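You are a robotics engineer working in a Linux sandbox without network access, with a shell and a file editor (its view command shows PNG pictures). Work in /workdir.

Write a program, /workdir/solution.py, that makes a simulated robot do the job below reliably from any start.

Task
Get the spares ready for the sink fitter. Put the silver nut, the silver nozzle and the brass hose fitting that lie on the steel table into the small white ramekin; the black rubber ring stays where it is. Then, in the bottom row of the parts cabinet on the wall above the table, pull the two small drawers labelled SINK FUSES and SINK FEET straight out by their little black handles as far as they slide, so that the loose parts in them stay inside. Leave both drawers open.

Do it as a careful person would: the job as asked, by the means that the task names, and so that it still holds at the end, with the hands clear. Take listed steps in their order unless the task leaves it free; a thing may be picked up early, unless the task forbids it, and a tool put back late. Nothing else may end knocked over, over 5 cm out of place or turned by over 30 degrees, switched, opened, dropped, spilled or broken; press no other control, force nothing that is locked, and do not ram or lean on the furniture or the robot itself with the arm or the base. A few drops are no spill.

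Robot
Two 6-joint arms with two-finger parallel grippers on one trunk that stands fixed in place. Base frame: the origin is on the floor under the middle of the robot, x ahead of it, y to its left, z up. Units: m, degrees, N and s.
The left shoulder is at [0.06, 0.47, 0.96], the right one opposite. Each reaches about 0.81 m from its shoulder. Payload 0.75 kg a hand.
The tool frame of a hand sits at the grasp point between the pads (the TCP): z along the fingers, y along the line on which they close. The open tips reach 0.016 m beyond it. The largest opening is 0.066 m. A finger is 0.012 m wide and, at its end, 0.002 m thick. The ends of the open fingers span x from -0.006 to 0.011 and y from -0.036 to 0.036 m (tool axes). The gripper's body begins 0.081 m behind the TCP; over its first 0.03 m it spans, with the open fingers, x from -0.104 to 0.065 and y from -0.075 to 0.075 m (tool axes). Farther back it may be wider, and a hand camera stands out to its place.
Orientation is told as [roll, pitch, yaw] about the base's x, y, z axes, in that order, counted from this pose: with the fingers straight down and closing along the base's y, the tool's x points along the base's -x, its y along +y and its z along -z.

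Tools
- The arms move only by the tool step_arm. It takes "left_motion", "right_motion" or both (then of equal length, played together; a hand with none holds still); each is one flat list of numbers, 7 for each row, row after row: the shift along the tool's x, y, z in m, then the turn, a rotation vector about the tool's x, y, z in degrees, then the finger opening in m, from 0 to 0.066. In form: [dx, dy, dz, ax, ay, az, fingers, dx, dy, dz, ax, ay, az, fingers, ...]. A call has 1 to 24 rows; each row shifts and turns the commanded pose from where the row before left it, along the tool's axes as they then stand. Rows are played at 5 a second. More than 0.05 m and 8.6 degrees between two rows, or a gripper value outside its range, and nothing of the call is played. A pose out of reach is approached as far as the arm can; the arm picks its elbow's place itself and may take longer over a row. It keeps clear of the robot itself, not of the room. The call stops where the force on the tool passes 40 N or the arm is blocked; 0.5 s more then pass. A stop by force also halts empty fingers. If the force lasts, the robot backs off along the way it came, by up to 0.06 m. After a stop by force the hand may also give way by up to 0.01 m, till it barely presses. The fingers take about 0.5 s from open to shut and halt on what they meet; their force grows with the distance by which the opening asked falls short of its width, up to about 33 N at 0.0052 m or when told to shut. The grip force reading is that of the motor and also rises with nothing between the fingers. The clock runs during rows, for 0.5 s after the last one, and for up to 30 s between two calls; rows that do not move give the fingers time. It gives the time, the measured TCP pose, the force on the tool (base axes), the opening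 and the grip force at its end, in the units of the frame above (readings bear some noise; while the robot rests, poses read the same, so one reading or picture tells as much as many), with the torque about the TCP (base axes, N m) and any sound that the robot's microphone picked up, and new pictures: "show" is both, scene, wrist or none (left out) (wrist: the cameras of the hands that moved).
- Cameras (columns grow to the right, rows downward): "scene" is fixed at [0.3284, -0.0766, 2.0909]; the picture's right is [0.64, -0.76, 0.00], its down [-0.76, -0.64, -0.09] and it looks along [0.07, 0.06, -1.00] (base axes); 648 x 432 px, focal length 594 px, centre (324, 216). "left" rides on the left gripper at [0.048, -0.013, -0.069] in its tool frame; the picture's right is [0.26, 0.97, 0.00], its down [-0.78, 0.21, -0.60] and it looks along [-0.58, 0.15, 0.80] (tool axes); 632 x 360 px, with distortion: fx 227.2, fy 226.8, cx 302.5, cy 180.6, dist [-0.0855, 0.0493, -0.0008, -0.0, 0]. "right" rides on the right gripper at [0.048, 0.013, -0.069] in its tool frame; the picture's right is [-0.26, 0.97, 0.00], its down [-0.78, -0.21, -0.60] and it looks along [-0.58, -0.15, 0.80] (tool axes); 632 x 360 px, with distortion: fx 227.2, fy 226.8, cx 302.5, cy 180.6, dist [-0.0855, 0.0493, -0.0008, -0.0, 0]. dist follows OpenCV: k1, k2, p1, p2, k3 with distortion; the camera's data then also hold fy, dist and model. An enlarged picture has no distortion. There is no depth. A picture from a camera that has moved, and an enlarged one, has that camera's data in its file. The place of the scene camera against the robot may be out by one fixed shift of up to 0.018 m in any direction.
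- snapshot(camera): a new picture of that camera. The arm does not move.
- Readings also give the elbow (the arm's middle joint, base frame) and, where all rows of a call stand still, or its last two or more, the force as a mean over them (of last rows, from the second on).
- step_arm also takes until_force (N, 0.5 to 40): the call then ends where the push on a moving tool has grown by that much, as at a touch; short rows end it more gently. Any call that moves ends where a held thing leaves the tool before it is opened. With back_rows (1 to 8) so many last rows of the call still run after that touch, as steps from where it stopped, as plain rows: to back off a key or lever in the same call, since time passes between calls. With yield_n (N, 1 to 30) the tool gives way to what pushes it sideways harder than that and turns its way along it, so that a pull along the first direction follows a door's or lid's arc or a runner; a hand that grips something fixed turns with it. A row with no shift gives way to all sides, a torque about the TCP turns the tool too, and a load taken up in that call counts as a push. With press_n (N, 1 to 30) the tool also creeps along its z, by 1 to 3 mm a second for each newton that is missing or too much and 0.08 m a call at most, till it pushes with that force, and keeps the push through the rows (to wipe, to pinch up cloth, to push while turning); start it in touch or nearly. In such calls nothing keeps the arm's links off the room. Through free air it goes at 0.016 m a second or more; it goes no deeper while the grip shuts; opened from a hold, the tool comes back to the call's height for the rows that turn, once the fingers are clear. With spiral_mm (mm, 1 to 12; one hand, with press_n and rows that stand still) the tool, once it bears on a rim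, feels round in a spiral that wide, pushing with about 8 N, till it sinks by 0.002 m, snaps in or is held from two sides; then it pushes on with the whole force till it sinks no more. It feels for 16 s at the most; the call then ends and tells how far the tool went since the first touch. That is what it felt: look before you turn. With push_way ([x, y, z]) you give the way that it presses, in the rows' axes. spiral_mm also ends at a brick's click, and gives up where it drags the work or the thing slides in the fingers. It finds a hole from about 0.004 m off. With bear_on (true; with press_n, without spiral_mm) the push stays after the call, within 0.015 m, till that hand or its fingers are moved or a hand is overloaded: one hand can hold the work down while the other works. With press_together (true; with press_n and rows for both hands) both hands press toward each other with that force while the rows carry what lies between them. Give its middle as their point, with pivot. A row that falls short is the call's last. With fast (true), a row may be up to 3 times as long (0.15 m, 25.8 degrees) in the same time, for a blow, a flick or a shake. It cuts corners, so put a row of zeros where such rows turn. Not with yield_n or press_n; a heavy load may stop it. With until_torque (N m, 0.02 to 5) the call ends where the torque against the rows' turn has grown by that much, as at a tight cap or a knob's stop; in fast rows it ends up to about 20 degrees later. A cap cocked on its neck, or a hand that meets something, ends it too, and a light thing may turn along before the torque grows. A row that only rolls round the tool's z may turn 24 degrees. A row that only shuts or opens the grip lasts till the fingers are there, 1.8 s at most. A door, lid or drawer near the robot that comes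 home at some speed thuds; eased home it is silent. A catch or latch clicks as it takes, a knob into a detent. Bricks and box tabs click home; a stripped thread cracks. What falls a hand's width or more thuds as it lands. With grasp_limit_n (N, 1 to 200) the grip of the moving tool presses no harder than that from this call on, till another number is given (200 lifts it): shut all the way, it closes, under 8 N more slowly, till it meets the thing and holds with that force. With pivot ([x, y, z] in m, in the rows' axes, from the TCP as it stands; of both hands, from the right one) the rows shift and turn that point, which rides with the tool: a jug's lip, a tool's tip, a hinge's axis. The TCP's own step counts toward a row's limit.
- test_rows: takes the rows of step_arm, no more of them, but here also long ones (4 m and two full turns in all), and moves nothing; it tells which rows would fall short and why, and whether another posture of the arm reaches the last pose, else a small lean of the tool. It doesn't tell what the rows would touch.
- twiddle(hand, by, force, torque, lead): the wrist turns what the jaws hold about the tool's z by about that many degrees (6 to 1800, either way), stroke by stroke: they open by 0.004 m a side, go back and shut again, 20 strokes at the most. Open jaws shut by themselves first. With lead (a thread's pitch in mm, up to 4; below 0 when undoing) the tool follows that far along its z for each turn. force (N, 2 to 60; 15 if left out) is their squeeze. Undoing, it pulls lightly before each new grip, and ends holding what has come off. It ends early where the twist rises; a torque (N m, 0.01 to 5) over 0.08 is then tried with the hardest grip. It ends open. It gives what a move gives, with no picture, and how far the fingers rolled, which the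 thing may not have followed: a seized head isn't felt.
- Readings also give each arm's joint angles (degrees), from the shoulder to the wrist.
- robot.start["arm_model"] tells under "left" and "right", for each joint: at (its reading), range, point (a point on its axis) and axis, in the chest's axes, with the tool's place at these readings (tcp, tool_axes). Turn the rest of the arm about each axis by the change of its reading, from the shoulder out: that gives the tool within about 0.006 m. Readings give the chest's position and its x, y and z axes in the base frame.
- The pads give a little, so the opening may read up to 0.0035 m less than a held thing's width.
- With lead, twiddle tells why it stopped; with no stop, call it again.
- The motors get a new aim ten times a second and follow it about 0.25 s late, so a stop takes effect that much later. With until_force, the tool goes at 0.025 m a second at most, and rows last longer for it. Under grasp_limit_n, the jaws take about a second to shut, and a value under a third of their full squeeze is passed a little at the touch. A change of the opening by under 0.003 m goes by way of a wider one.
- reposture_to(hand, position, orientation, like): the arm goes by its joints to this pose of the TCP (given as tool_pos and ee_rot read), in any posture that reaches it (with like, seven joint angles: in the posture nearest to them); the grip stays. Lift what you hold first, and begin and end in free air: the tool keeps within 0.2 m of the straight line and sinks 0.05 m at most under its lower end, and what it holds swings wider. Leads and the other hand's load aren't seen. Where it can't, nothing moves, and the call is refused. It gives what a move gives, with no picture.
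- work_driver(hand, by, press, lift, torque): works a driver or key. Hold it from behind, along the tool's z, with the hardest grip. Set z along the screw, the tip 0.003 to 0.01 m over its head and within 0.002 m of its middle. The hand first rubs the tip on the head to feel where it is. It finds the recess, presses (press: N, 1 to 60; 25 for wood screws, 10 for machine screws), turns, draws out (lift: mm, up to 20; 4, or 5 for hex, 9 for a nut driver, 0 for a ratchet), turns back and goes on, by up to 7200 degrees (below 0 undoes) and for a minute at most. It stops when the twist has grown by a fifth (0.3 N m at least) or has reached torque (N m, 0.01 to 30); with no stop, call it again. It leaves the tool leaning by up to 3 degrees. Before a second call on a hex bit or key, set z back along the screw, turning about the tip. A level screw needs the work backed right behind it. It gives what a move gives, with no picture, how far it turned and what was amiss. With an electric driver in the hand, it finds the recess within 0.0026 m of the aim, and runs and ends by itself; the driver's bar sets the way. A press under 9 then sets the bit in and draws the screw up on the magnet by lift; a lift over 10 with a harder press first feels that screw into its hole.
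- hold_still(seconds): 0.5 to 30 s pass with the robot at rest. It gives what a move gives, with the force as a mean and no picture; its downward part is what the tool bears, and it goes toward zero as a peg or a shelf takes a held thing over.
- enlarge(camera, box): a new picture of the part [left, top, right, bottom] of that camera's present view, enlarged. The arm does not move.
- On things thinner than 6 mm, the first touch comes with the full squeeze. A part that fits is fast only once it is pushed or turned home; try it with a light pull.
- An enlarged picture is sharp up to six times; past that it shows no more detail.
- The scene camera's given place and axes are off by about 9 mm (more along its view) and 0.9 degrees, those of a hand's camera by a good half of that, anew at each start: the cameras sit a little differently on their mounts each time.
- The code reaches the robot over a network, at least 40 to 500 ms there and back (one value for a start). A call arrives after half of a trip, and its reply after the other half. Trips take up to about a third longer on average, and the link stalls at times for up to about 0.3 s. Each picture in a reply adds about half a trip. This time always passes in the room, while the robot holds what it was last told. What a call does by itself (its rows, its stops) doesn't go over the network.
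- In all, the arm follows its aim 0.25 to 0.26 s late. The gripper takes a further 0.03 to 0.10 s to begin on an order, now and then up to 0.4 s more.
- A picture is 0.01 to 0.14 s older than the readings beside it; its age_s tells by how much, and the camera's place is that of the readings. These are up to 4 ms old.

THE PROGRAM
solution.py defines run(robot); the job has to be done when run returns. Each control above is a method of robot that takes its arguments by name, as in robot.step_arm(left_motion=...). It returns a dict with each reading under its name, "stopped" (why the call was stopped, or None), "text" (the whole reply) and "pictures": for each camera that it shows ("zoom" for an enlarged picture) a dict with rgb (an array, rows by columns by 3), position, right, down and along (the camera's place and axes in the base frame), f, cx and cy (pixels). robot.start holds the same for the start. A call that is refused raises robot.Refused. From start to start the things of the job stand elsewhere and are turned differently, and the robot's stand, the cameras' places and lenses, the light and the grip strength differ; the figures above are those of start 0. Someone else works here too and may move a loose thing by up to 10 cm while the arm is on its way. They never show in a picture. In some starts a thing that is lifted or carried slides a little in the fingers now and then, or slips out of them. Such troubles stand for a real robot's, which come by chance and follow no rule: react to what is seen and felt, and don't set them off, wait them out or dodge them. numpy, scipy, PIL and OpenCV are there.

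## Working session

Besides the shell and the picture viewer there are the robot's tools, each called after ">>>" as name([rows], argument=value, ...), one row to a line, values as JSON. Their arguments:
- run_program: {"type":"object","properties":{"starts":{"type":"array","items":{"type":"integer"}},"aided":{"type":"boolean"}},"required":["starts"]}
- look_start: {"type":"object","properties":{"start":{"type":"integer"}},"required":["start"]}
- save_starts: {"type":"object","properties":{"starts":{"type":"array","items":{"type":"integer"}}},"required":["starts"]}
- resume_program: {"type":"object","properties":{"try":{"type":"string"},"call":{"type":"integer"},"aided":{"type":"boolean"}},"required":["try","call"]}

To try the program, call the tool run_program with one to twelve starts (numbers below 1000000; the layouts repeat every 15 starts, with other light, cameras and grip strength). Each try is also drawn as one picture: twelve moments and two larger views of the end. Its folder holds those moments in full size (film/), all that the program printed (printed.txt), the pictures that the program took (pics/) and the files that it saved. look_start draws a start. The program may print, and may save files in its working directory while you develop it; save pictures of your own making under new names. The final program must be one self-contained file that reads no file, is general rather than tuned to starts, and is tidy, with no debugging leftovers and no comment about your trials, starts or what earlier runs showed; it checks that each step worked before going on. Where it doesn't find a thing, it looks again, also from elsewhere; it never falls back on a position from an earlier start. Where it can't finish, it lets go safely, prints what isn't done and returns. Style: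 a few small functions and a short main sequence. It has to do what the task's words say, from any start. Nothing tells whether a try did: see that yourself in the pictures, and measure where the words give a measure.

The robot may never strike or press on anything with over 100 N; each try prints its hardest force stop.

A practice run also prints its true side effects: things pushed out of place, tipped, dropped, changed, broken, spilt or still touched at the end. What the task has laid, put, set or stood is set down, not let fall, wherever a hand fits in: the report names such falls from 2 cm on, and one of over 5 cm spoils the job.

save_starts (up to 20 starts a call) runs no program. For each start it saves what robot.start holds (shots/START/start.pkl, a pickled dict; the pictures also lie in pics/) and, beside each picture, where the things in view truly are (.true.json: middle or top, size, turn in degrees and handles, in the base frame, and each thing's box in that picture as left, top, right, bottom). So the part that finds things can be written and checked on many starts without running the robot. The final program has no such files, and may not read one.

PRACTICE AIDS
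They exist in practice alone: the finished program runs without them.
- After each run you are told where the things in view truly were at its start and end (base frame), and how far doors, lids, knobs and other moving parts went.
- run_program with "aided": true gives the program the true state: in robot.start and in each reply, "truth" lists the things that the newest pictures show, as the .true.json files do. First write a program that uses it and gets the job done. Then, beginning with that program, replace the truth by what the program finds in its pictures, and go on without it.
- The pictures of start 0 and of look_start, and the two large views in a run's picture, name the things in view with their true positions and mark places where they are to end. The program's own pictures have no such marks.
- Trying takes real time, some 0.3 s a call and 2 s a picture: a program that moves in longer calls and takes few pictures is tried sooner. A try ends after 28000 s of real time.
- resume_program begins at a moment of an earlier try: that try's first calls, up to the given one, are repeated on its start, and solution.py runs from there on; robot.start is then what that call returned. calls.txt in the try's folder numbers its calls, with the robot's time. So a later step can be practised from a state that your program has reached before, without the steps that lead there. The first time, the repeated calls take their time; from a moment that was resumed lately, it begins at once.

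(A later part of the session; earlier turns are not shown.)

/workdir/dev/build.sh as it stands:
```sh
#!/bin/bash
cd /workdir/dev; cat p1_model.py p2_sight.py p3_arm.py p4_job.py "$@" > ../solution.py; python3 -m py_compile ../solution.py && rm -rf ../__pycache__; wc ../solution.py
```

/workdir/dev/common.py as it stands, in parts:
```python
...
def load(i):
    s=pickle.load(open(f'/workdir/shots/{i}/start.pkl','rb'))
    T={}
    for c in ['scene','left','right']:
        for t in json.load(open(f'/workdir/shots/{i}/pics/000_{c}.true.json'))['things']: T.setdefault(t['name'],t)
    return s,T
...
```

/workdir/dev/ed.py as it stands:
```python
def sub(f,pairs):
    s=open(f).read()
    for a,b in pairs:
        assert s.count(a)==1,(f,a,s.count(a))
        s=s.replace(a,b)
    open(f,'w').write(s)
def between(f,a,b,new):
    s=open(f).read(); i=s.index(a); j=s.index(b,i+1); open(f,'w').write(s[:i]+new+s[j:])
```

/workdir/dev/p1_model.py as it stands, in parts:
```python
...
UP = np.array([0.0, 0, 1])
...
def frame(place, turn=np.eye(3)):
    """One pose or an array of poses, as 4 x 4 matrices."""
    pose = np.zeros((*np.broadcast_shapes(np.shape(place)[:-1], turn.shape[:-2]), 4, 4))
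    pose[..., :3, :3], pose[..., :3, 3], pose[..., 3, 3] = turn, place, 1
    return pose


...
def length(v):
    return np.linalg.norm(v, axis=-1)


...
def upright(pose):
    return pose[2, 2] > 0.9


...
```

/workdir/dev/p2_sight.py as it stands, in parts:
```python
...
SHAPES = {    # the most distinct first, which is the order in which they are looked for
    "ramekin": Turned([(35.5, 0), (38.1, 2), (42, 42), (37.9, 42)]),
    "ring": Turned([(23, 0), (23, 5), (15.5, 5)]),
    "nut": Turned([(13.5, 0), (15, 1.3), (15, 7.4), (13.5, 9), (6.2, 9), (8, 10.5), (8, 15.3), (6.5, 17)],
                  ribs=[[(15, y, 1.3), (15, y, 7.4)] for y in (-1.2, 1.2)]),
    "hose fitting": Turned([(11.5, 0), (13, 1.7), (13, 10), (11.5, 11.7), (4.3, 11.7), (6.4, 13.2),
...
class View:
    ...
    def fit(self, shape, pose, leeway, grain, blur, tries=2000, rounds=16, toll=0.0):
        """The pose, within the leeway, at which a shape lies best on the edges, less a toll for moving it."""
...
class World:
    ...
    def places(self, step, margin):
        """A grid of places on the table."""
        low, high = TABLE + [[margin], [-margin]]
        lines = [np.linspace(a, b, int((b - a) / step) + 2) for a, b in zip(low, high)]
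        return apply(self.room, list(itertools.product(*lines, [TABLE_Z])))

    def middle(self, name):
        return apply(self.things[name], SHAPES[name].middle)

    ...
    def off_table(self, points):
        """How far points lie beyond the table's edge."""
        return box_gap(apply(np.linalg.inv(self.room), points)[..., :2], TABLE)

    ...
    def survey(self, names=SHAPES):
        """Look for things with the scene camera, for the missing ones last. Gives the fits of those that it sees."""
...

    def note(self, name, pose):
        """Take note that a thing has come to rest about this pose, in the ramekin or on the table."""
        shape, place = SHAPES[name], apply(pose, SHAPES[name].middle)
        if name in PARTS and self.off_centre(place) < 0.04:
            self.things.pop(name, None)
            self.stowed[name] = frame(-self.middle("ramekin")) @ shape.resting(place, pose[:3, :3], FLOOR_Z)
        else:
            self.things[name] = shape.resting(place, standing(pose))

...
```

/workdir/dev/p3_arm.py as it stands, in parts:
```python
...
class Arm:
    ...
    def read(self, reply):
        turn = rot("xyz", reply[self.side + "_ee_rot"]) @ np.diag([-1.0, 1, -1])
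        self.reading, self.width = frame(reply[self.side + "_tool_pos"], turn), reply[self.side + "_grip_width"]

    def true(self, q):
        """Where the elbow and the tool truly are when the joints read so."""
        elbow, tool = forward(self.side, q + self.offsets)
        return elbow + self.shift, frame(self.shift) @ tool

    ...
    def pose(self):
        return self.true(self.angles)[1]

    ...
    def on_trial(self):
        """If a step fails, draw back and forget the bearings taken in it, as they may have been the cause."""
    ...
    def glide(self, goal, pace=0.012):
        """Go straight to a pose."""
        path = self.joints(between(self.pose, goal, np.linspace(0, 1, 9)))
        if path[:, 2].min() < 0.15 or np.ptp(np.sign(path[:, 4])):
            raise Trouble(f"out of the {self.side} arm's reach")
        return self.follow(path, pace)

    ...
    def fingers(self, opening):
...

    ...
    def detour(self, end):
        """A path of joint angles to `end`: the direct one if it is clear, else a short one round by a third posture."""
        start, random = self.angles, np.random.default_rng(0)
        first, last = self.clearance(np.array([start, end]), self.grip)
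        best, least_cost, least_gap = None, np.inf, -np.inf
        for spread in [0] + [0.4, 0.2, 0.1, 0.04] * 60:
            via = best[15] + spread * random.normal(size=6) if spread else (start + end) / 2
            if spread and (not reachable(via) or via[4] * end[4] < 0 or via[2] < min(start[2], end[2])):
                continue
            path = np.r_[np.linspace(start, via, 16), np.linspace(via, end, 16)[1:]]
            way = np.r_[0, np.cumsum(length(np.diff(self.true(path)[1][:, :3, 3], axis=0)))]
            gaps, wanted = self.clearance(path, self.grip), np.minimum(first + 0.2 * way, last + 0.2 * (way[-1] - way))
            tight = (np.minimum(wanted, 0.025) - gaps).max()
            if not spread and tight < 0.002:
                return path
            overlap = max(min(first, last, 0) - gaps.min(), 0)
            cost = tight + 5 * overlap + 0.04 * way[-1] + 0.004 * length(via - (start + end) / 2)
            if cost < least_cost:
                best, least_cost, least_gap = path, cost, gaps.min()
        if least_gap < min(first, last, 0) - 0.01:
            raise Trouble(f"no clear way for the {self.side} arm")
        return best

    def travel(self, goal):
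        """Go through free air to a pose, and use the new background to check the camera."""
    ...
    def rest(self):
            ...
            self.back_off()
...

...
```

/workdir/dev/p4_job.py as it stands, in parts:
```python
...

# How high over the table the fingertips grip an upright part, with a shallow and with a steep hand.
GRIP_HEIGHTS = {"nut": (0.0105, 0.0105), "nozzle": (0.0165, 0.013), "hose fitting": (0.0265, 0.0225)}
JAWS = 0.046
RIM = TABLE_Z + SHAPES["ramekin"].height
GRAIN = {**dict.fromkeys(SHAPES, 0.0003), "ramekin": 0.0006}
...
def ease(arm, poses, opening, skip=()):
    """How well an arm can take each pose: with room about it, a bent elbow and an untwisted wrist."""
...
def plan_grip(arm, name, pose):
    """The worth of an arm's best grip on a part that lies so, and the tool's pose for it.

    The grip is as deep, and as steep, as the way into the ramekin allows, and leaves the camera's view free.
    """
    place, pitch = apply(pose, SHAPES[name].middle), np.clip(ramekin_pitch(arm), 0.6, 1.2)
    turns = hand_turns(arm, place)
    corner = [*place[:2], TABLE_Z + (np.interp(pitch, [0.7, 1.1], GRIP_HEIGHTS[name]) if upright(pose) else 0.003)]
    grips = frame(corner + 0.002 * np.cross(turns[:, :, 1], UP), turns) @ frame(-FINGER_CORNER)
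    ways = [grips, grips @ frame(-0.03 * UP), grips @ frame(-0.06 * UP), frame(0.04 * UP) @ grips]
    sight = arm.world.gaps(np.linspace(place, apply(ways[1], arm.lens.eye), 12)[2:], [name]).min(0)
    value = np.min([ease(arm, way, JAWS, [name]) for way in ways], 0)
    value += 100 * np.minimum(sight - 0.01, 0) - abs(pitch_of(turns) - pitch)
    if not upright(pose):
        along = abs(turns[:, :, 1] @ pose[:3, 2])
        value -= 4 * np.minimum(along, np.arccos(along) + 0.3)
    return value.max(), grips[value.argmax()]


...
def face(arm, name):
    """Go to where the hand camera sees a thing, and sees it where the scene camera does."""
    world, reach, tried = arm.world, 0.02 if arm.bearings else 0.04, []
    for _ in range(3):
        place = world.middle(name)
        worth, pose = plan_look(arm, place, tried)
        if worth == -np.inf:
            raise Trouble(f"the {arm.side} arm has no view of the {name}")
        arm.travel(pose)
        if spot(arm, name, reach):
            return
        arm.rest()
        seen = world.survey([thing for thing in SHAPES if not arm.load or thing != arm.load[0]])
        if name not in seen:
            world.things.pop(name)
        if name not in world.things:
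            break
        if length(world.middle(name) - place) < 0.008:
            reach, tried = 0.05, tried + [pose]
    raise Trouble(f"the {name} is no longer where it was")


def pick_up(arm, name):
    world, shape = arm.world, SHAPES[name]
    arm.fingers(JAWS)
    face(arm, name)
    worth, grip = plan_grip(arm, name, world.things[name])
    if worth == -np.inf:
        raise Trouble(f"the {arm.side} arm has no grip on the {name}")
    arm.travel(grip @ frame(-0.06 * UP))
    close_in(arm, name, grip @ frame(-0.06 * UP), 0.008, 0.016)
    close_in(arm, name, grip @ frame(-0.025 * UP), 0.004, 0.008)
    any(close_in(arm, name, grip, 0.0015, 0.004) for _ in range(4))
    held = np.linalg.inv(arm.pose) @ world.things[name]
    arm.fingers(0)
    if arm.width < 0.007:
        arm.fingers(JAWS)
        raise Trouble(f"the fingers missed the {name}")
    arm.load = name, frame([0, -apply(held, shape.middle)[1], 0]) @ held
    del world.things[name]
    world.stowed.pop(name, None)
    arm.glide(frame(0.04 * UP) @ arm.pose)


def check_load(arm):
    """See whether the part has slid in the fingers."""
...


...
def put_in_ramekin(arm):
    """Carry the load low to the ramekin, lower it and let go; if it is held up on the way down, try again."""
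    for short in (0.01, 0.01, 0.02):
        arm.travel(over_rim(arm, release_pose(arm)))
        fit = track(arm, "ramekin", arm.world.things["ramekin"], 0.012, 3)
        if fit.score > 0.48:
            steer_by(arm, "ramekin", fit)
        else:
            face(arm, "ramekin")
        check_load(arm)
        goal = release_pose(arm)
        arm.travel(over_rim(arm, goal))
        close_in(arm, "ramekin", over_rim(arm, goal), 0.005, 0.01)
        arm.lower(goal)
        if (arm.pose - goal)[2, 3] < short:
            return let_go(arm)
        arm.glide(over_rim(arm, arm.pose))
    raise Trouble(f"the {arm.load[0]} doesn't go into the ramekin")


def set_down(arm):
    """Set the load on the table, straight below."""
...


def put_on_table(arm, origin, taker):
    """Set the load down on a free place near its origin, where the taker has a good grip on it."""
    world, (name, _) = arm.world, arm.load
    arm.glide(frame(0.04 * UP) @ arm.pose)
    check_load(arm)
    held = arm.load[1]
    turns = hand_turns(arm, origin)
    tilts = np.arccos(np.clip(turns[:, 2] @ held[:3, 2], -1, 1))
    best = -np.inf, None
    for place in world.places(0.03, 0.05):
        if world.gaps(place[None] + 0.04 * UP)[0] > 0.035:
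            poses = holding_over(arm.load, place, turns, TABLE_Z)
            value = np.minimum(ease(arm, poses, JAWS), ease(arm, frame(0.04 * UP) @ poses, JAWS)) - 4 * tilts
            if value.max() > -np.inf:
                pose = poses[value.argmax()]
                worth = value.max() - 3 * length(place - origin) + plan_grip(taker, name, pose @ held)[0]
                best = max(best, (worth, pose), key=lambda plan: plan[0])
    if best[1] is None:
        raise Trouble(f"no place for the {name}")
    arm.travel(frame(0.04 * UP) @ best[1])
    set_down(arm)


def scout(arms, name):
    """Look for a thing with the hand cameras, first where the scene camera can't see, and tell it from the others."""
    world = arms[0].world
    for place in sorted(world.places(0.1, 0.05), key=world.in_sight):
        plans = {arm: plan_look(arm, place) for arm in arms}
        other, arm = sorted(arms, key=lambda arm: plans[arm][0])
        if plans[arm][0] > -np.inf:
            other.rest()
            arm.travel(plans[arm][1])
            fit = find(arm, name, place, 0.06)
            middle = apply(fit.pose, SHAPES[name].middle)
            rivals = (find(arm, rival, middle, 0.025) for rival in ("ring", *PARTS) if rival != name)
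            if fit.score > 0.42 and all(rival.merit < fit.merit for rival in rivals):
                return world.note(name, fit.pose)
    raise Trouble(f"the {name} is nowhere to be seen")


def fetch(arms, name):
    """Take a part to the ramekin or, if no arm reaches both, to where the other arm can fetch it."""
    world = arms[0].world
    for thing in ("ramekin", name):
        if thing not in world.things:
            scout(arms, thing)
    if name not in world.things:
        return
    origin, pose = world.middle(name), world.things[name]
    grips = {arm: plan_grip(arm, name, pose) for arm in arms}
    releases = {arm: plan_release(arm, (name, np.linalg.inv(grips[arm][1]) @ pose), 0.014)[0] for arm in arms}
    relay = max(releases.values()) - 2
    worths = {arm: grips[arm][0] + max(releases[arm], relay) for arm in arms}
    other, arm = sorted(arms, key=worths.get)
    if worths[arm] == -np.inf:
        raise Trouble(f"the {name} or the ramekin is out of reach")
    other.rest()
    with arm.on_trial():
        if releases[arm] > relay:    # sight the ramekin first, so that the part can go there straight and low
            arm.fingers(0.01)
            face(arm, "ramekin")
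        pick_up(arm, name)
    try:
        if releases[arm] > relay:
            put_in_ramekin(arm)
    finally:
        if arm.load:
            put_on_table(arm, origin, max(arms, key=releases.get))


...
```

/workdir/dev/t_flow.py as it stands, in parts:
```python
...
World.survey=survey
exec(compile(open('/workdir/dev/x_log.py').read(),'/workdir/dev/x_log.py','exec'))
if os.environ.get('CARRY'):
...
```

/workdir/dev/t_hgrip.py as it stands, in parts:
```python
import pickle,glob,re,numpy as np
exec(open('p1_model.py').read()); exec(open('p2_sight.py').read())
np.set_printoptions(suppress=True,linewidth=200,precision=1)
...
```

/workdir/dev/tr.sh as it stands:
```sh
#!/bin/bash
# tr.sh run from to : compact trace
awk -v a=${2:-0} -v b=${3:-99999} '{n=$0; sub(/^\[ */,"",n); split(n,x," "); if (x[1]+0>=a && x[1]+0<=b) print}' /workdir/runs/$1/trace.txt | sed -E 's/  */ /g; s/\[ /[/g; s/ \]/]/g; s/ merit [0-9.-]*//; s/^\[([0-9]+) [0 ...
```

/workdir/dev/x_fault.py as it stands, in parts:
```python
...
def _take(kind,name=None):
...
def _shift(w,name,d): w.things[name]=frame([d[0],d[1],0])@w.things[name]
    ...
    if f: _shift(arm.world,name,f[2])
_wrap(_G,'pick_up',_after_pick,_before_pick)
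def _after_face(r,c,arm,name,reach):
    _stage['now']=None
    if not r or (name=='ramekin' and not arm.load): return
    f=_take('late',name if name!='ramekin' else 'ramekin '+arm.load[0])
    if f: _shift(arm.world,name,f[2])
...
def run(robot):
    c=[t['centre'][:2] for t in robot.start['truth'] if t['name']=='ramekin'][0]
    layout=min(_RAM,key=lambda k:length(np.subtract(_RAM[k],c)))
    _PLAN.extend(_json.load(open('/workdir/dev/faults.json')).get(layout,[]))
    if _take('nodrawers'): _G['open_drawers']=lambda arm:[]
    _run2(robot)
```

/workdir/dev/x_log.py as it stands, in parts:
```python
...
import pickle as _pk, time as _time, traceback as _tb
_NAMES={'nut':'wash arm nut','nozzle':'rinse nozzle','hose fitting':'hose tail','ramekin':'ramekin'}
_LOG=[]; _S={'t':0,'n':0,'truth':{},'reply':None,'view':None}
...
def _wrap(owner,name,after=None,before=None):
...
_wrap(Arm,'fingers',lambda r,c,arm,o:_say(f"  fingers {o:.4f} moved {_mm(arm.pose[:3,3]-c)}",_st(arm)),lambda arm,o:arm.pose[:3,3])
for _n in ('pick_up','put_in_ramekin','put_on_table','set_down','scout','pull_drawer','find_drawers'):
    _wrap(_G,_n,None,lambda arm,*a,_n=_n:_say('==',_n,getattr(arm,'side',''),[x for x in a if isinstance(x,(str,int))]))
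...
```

View /tmp/m.png

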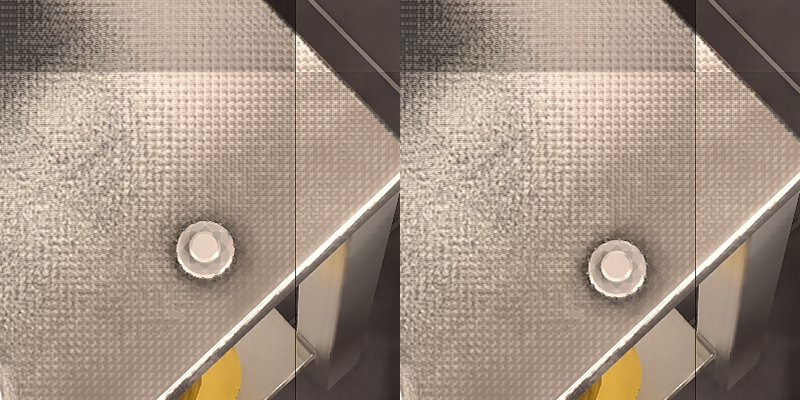

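```bash
cd /workdir/dev; mkdir -p old/v18; cp p1_model.py p2_sight.py p3_arm.py p4_job.py old/v18/; python3 - <<'E'
from ed import sub
sub('p4_job.py',[
('''# How high over the table the fingertips grip an upright part, with a shallow and with a steep hand.
GRIP_HEIGHTS = {"nut": (0.0105, 0.0105),''','''# How high over the table the fingertips close on an upright part, with a shallow and with a steep hand.
GRIP_HEIGHTS = {"nut": (0.0135, 0.0135),'''),
('''JAWS = 0.046
''','''JAWS, LIFT = 0.046, 0.05
'''),
('''frame(0.04 * UP) @ grips]''','''frame(LIFT * UP) @ grips]'''),
('''        arm.rest()
        seen = world.survey([thing for thing in SHAPES if not arm.load or thing != arm.load[0]])
        if name not in seen:
            world.things.pop(name)
''','''        if arm.load:    # the way to the rest pose leads off the table
            break
        arm.rest()
        if name not in world.survey():
            world.things.pop(name)
'''),
('''def pick_up(arm, name):
''','''def take_hold(arm, name):
'''),
('''    held = np.linalg.inv(arm.pose) @ world.things[name]
''','''    if name == "nut" and upright(world.things[name]):    # rest the tips on its shoulder, to take all of its short neck
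        arm.fingers(0.023)
        arm.glide(frame(-0.007 * UP) @ arm.pose, 0.008)
    held = np.linalg.inv(arm.pose) @ world.things[name]
'''),
('''    world.stowed.pop(name, None)
    arm.glide(frame(0.04 * UP) @ arm.pose)
''','''    world.stowed.pop(name, None)
'''),
('''        if fit.score > 0.48:
''','''        if fit.score > 0.36:
'''),
('''def put_on_table(arm, origin, taker):
    """Set the load down on a free place near its origin, where the taker has a good grip on it."""
    world, (name, _) = arm.world, arm.load
    arm.glide(frame(0.04 * UP) @ arm.pose)
    check_load(arm)
    held = arm.load[1]
    turns''','''def pass_on(arm, taker):
    """Set the load down on a free place nearby, where the taker has a good grip on it."""
    check_load(arm)
    world, (name, held), origin = arm.world, arm.load, arm.pose[:3, 3]
    turns'''),
('''ease(arm, frame(0.04 * UP) @ poses, JAWS)) - 4 * tilts''','''ease(arm, frame(LIFT * UP) @ poses, JAWS)) - 4 * tilts'''),
('''    arm.travel(frame(0.04 * UP) @ best[1])
''','''    arm.travel(frame(LIFT * UP) @ best[1])
'''),
('''def fetch(arms, name):
''','''def carry(arm, taker):
    """Lift the load and take it to the ramekin, or pass it on to the taker. If that fails, put it back."""
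    lifted = frame(LIFT * UP) @ arm.pose
    try:
        arm.world.follow_up("ramekin")
        arm.glide(lifted)
        put_in_ramekin(arm) if arm is taker else pass_on(arm, taker)
    finally:
        if arm.load:
            arm.travel(lifted)
            set_down(arm)


def fetch(arms, name):
'''),
('''    origin, pose = world.middle(name), world.things[name]
''','''    pose = world.things[name]
'''),
('''    other.rest()
    with arm.on_trial():
        if releases[arm] > relay:    # sight the ramekin first, so that the part can go there straight and low
            arm.fingers(0.01)
            face(arm, "ramekin")
        pick_up(arm, name)
    try:
        if releases[arm] > relay:
            put_in_ramekin(arm)
    finally:
        if arm.load:
            put_on_table(arm, origin, max(arms, key=releases.get))
''','''    taker = arm if releases[arm] > relay else other
    other.rest()
    with arm.on_trial():
        if arm is taker:    # sight the ramekin first, so that the part can go there straight and low
            arm.fingers(0.01)
            face(arm, "ramekin")
        take_hold(arm, name)
    carry(arm, taker)
'''),
])
sub('p2_sight.py',[
('''    def note(self, name, pose):
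''','''    def follow_up(self, name):
        """Take note if the scene camera, past the arms, sees a thing clearly elsewhere than before."""
        before = self.things[name]
        self.survey([name])
        if length((self.things[name] - before)[:3, 3]) < 0.008:
            self.things[name] = before

    def note(self, name, pose):
'''),
])
s=open('x_log.py').read().replace("'pick_up'","'take_hold'").replace("'put_on_table'","'pass_on'"); open('x_log.py','w').write(s)
s=open('x_fault.py').read().replace("'pick_up'","'take_hold'"); open('x_fault.py','w').write(s)
E
export OMP_NUM_THREADS=1 OPENBLAS_NUM_THREADS=1; nproc; for s in $(seq 0 14); do (mkdir -p /tmp/f$s; echo "$s: $(CARRY=1 python3 t_flow.py $s 2>&1 | tr '\n' ' ')" > /tmp/f$s/out) & if (( s % 4 == 3 )); then wait; fi; done; wait; for s in $(seq 0 14); do cat /tmp/f$s/out | cut -c1-400; done
```

```text
1
0:   nut way 298/282 top 85 edge 63 (ends 63 144) gap 26;  nozz way 128/102 top 78 edge 21 (ends 21 121) gap 25;  hose way 202/190 top 83 edge 135 (ends 146 135) gap 24;All done. 
1:   nut way 194/171 top 96 edge 42 (ends 42 89) gap 25;  nozz way 280/272 top 79 edge 54 (ends 54 71) gap 26;  hose way 199/186 top 83 edge 69 (ends 141 69) gap 22;All done. 
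2:   nut way 314/303 top 85 edge 59 (ends 59 63) gap 26;  nozz way 265/252 top 66 edge 50 (ends 50 81) gap 18;  hose way 197/164 top 62 edge 63 (ends 98 63) gap 14;All done. 
3:   nut way 154/134 top 87 edge 21 (ends 21 59) gap 24;  nozz way 158/141 top 76 edge 35 (ends 78 35) gap 29;  hose way 261/240 top 84 edge 49 (ends 109 49) gap 25;All done. 
4:   nut way 195/182 top 78 edge 54 (ends 54 72) gap 21;  nozz way 134/122 top 78 edge 50 (ends 108 50) gap 28;  hose way 158/146 top 73 edge 58 (ends 161 58) gap 25;All done. 
5:   nut way 352/325 top 117 edge 30 (ends 30 167) gap 34;  nozz way 135/123 top 79 edge 173 (ends 177 173) gap 26;  hose way 214/201 top 72 edge 117 (ends 117 177) gap 20;All done. 
6:   nut way 279/256 top 96 edge 38 (ends 38 103) gap 26;  nozz way 129/106 top 81 edge 18 (ends 18 89) gap 25;  hose way 175/158 top 83 edge 36 (ends 36 79) gap 24;All done. 
7:   nut way 175/159 top 85 edge 74 (ends 74 139) gap 25;  nozz way 291/272 top 95 edge 102 (ends 102 115) gap 26;  hose way 104/104 top 50 edge 123 (ends 123 138) gap 34;  hose way 145/131 top 73 edge 119 (ends 138 119) gap 21;All done. 
8:   nut way 135/114 top 75 edge 120 (ends 120 162) gap 18;  nozz way 142/135 top 72 edge 64 (ends 64 166) gap 20;  hose way 142/127 top 82 edge 109 (ends 109 180) gap 22;All done. 
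9:   nut way 198/191 top 72 edge 51 (ends 51 67) gap 23;  nozz way 149/139 top 74 edge 44 (ends 89 44) gap 25;  hose way 99/99 top 50 edge 50 (ends 149 50) gap 53;  hose way 140/124 top 74 edge 50 (ends 50 51) gap 22;All done. 
10:   nut way 168/157 top 78 edge 50 (ends 50 77) gap 24;  nozz way 147/129 top 78 edge 53 (ends 136 53) gap 26;  hose way 202/180 top 88 edge 57 (ends 128 61) gap 27;All done. 
11:   nut way 263/258 top 78 edge 59 (ends 59 160) gap 25;  nozz way 143/121 top 79 edge 99 (ends 99 158) gap 26;  hose way 181/165 top 74 edge 31 (ends 31 175) gap 25;All done. 
12:   nut way 291/278 top 91 edge 31 (ends 31 58) gap 27;  nozz way 162/143 top 87 edge 78 (ends 107 78) gap 23;  hose way 232/225 top 65 edge 58 (ends 81 58) gap 17;All done. 
13:   nut way 327/318 top 88 edge 26 (ends 26 153) gap 27;  nozz way 175/154 top 81 edge 72 (ends 72 151) gap 26;  hose way 154/123 top 81 edge 131 (ends 131 167) gap 20;All done. 
14:   nut way 245/231 top 85 edge 50 (ends 50 140) gap 25;  nozz way 160/149 top 76 edge 119 (ends 119 154) gap 22;  hose way 282/231 top 104 edge 38 (ends 38 128) gap 28;All done. 
```

```bash
cd /workdir/dev; python3 - <<'E'
from ed import sub
sub('p3_arm.py',[
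('''            way = np.r_[0, np.cumsum(length(np.diff(self.true(path)[1][:, :3, 3], axis=0)))]
''','''            places = self.true(path)[1][:, :3, 3]
            way = np.r_[0, np.cumsum(length(np.diff(places, axis=0)))]
'''),
('''            cost = tight + 5 * overlap + 0.04 * way[-1] + 0.004 * length(via - (start + end) / 2)
''','''            height = places[:, 2].max() if self.load else 0    # a load is carried low
            cost = tight + 5 * overlap + 0.2 * height + 0.04 * way[-1] + 0.004 * length(via - (start + end) / 2)
'''),
])
E
export OMP_NUM_THREADS=1 OPENBLAS_NUM_THREADS=1; for s in $(seq 0 14); do echo "$s: $(CARRY=1 python3 t_flow.py $s 2>&1 | tr '\n' ' ')" | sed -E 's/\(ends [0-9 ]*\) //g'; done; cd ../runs; for r in 031_*; do ../dev/tr.sh $r | awk '/release plan/{f=1} f&&/travel/{print; f=0}' | grep -o 'miss \[[^]]*\]' | awk '{print $NF}' | tr -d ']' | tr '\n' ' '; echo; done
```

```text
0:   nut way 306/282 top 76 edge 63 gap 22;  nozz way 119/102 top 69 edge 21 gap 20;  hose way 231/190 top 73 edge 135 gap 23;All done. 
1:   nut way 184/171 top 76 edge 42 gap 24;  nozz way 281/271 top 78 edge 54 gap 25;  hose way 209/186 top 72 edge 69 gap 25;All done. 
2:   nut way 312/303 top 60 edge 59 gap 16;  nozz way 262/252 top 60 edge 50 gap 15;  hose way 170/164 top 56 edge 63 gap 13;All done. 
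3:   nut way 177/134 top 80 edge -8 gap 24;  nozz way 165/141 top 77 edge 17 gap 23;  hose way 264/240 top 80 edge 40 gap 24;All done. 
4:   nut way 188/182 top 71 edge 54 gap 22;  nozz way 134/122 top 70 edge 50 gap 25;  hose way 161/152 top 72 edge 52 gap 25;All done. 
5:   nut way 339/325 top 86 edge 30 gap 22;  nozz way 133/123 top 76 edge 173 gap 25;  hose way 214/201 top 72 edge 117 gap 19;All done. 
6:   nut way 264/256 top 77 edge 38 gap 23;  nozz way 121/106 top 76 edge 18 gap 21;  hose way 166/158 top 73 edge 36 gap 20;All done. 
7:   nut way 165/159 top 71 edge 74 gap 22;  nozz way 279/272 top 68 edge 102 gap 24;  hose way 104/104 top 50 edge 123 gap 34;  hose way 133/131 top 62 edge 119 gap 15;All done. 
8:   nut way 115/114 top 57 edge 120 gap 13;  nozz way 143/135 top 68 edge 64 gap 23;  hose way 140/127 top 70 edge 109 gap 19;All done. 
9:   nut way 207/191 top 79 edge 51 gap 22;  nozz way 151/139 top 71 edge 44 gap 24;  hose way 99/99 top 50 edge 50 gap 53;  hose way 126/124 top 62 edge 47 gap 15;All done. 
10:   nut way 166/157 top 78 edge 50 gap 24;  nozz way 136/129 top 68 edge 53 gap 21;  hose way 190/180 top 73 edge 60 gap 23;All done. 
11:   nut way 264/258 top 77 edge 59 gap 24;  nozz way 130/121 top 72 edge 99 gap 21;  hose way 173/165 top 70 edge 31 gap 19;All done. 
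12:   nut way 299/278 top 79 edge 31 gap 25;  nozz way 151/143 top 68 edge 78 gap 18;  hose way 227/225 top 58 edge 58 gap 7;All done. 
13:   nut way 325/318 top 79 edge 26 gap 25;  nozz way 203/154 top 77 edge 72 gap 25;  hose way 132/123 top 71 edge 131 gap 20;All done. 
14:   nut way 238/231 top 77 edge 50 gap 25;  nozz way 165/149 top 75 edge 119 gap 22;  hose way 244/231 top 72 edge 38 gap 20;All done. 
3.6 1.9 4.3 0.7 3 0.8 
4 -1.2 4.8 -0.2 1.8 1.8 
3.1 -0.6 2.9 3.5 5.2 -1.3 
6.4 2.7 1.9 -3.9 2.1 1.7 
10.2 -5.4 -5 -0.2 -3.9 2.9 0.5 
-1 -3.1 2.5 10.8 -1.1 -1.3 
5 -0.7 2 -3.1 9.4 -4.3 
6.2 3.5 2.2 -1.8 0.2 -0.7 
```

```bash
cd /workdir/dev; python3 - <<'E'
from ed import sub
sub('p3_arm.py',[
('''            height = places[:, 2].max() if self.load else 0    # a load is carried low
            cost = tight + 5 * overlap + 0.2 * height + 0.04 * way[-1] + 0.004 * length(via - (start + end) / 2)
''','''            cost = tight + 5 * overlap + 0.04 * way[-1] + 0.004 * length(via - (start + end) / 2)
            if self.load:    # carry it low, and away from the table's edge
                cost += 0.15 * (places[:, 2].max() + self.world.off_table(places).max())
'''),
])
E
export OMP_NUM_THREADS=1 OPENBLAS_NUM_THREADS=1; for s in $(seq 0 14); do echo "$s: $(CARRY=1 python3 t_flow.py $s 2>&1 | tr '\n' ' ')" ; done
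```

```text
0:   nut way 288/282 top 74 edge 63 (ends 63 144) gap 23;  nozz way 136/102 top 81 edge 21 (ends 21 121) gap 22;  hose way 202/190 top 69 edge 135 (ends 146 135) gap 22;All done. 
1:   nut way 177/171 top 70 edge 42 (ends 42 89) gap 23;  nozz way 287/271 top 70 edge 54 (ends 54 67) gap 25;  hose way 209/186 top 72 edge 69 (ends 141 69) gap 25;All done. 
2:   nut way 321/303 top 70 edge 59 (ends 59 63) gap 22;  nozz way 267/252 top 65 edge 50 (ends 50 81) gap 18;  hose way 167/164 top 57 edge 63 (ends 98 63) gap 12;All done. 
3:   nut way 143/134 top 74 edge 21 (ends 21 59) gap 20;  nozz way 148/141 top 72 edge 35 (ends 78 35) gap 25;  hose way 260/240 top 72 edge 49 (ends 109 49) gap 22;All done. 
4:   nut way 188/182 top 71 edge 54 (ends 54 72) gap 22;  nozz way 143/122 top 78 edge 50 (ends 108 50) gap 28;  hose way 184/152 top 76 edge 52 (ends 161 52) gap 25;All done. 
5:   nut way 338/325 top 91 edge 30 (ends 30 167) gap 24;  nozz way 133/123 top 76 edge 173 (ends 177 173) gap 25;  hose way 256/201 top 76 edge 117 (ends 117 177) gap 22;All done. 
6:   nut way 266/256 top 79 edge 38 (ends 38 103) gap 23;  nozz way 116/106 top 71 edge 18 (ends 18 89) gap 20;  hose way 181/158 top 78 edge 36 (ends 36 79) gap 27;All done. 
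7:   nut way 169/159 top 79 edge 74 (ends 74 139) gap 25;  nozz way 289/272 top 76 edge 102 (ends 102 115) gap 27;  hose way 104/104 top 50 edge 123 (ends 123 138) gap 34;  hose way 138/131 top 72 edge 119 (ends 138 119) gap 18;All done. 
8:   nut way 120/114 top 59 edge 120 (ends 120 162) gap 15;  nozz way 143/135 top 68 edge 64 (ends 64 166) gap 23;  hose way 139/127 top 73 edge 109 (ends 109 180) gap 19;All done. 
9:   nut way 207/191 top 79 edge 51 (ends 51 67) gap 22;  nozz way 151/139 top 71 edge 44 (ends 89 44) gap 24;  hose way 99/99 top 50 edge 50 (ends 149 50) gap 53;  hose way 131/124 top 73 edge 50 (ends 50 51) gap 18;All done. 
10:   nut way 166/157 top 78 edge 50 (ends 50 77) gap 24;  nozz way 138/129 top 76 edge 53 (ends 136 53) gap 27;  hose way 190/180 top 77 edge 61 (ends 128 61) gap 24;All done. 
11:   nut way 264/258 top 78 edge 59 (ends 59 160) gap 26;  nozz way 131/121 top 71 edge 99 (ends 99 158) gap 22;  hose way 195/165 top 72 edge 31 (ends 31 175) gap 21;All done. 
12:   nut way 299/278 top 79 edge 31 (ends 31 58) gap 25;  nozz way 157/143 top 74 edge 78 (ends 107 78) gap 19;  hose way 227/225 top 58 edge 58 (ends 81 58) gap 7;All done. 
13:   nut way 325/318 top 79 edge 26 (ends 26 153) gap 25;  nozz way 202/154 top 79 edge 72 (ends 72 151) gap 25;  hose way 132/123 top 71 edge 131 (ends 131 167) gap 20;All done. 
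14:   nut way 252/231 top 71 edge 50 (ends 50 140) gap 23;  nozz way 175/149 top 74 edge 119 (ends 119 154) gap 20;  hose way 277/231 top 73 edge 38 (ends 38 128) gap 21;All done. 
```

```bash
cd /workdir/dev; python3 - <<'E'
import json
from ed import sub
sub('x_fault.py',[("def _after_face(","""def _after_follow(r,c,w,name):
    f=_take('ramekin2',_S.get('want'))
    if f: _shift(w,'ramekin',f[2])
_wrap(World,'follow_up',_after_follow)
def _after_face(""")])
nd=["nodrawers",None]
plan={"4":[nd,["ramekin","nut",[-0.02,0.08]],["ramekin2","nozzle",[0.05,0.05]],["ramekin2","hose fitting",[0.02,0.0]]],
"10":[nd,["ramekin2","nut",[0.04,-0.05]],["ramekin","nozzle",[0.05,-0.06]],["ramekin","hose fitting",[-0.015,0.01]]],
"12":[nd,["ramekin2","nut",[0.0,0.03]],["ramekin","nozzle",[0.06,0.07]],["ramekin2","hose fitting",[0.06,0.0]]],
**{k:[nd] for k in ("1","3","6","7","9")}}
json.dump(plan,open('faults.json','w'))
E
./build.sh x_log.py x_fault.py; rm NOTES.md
```

```text
 1527  9048 78518 ../solution.py
```

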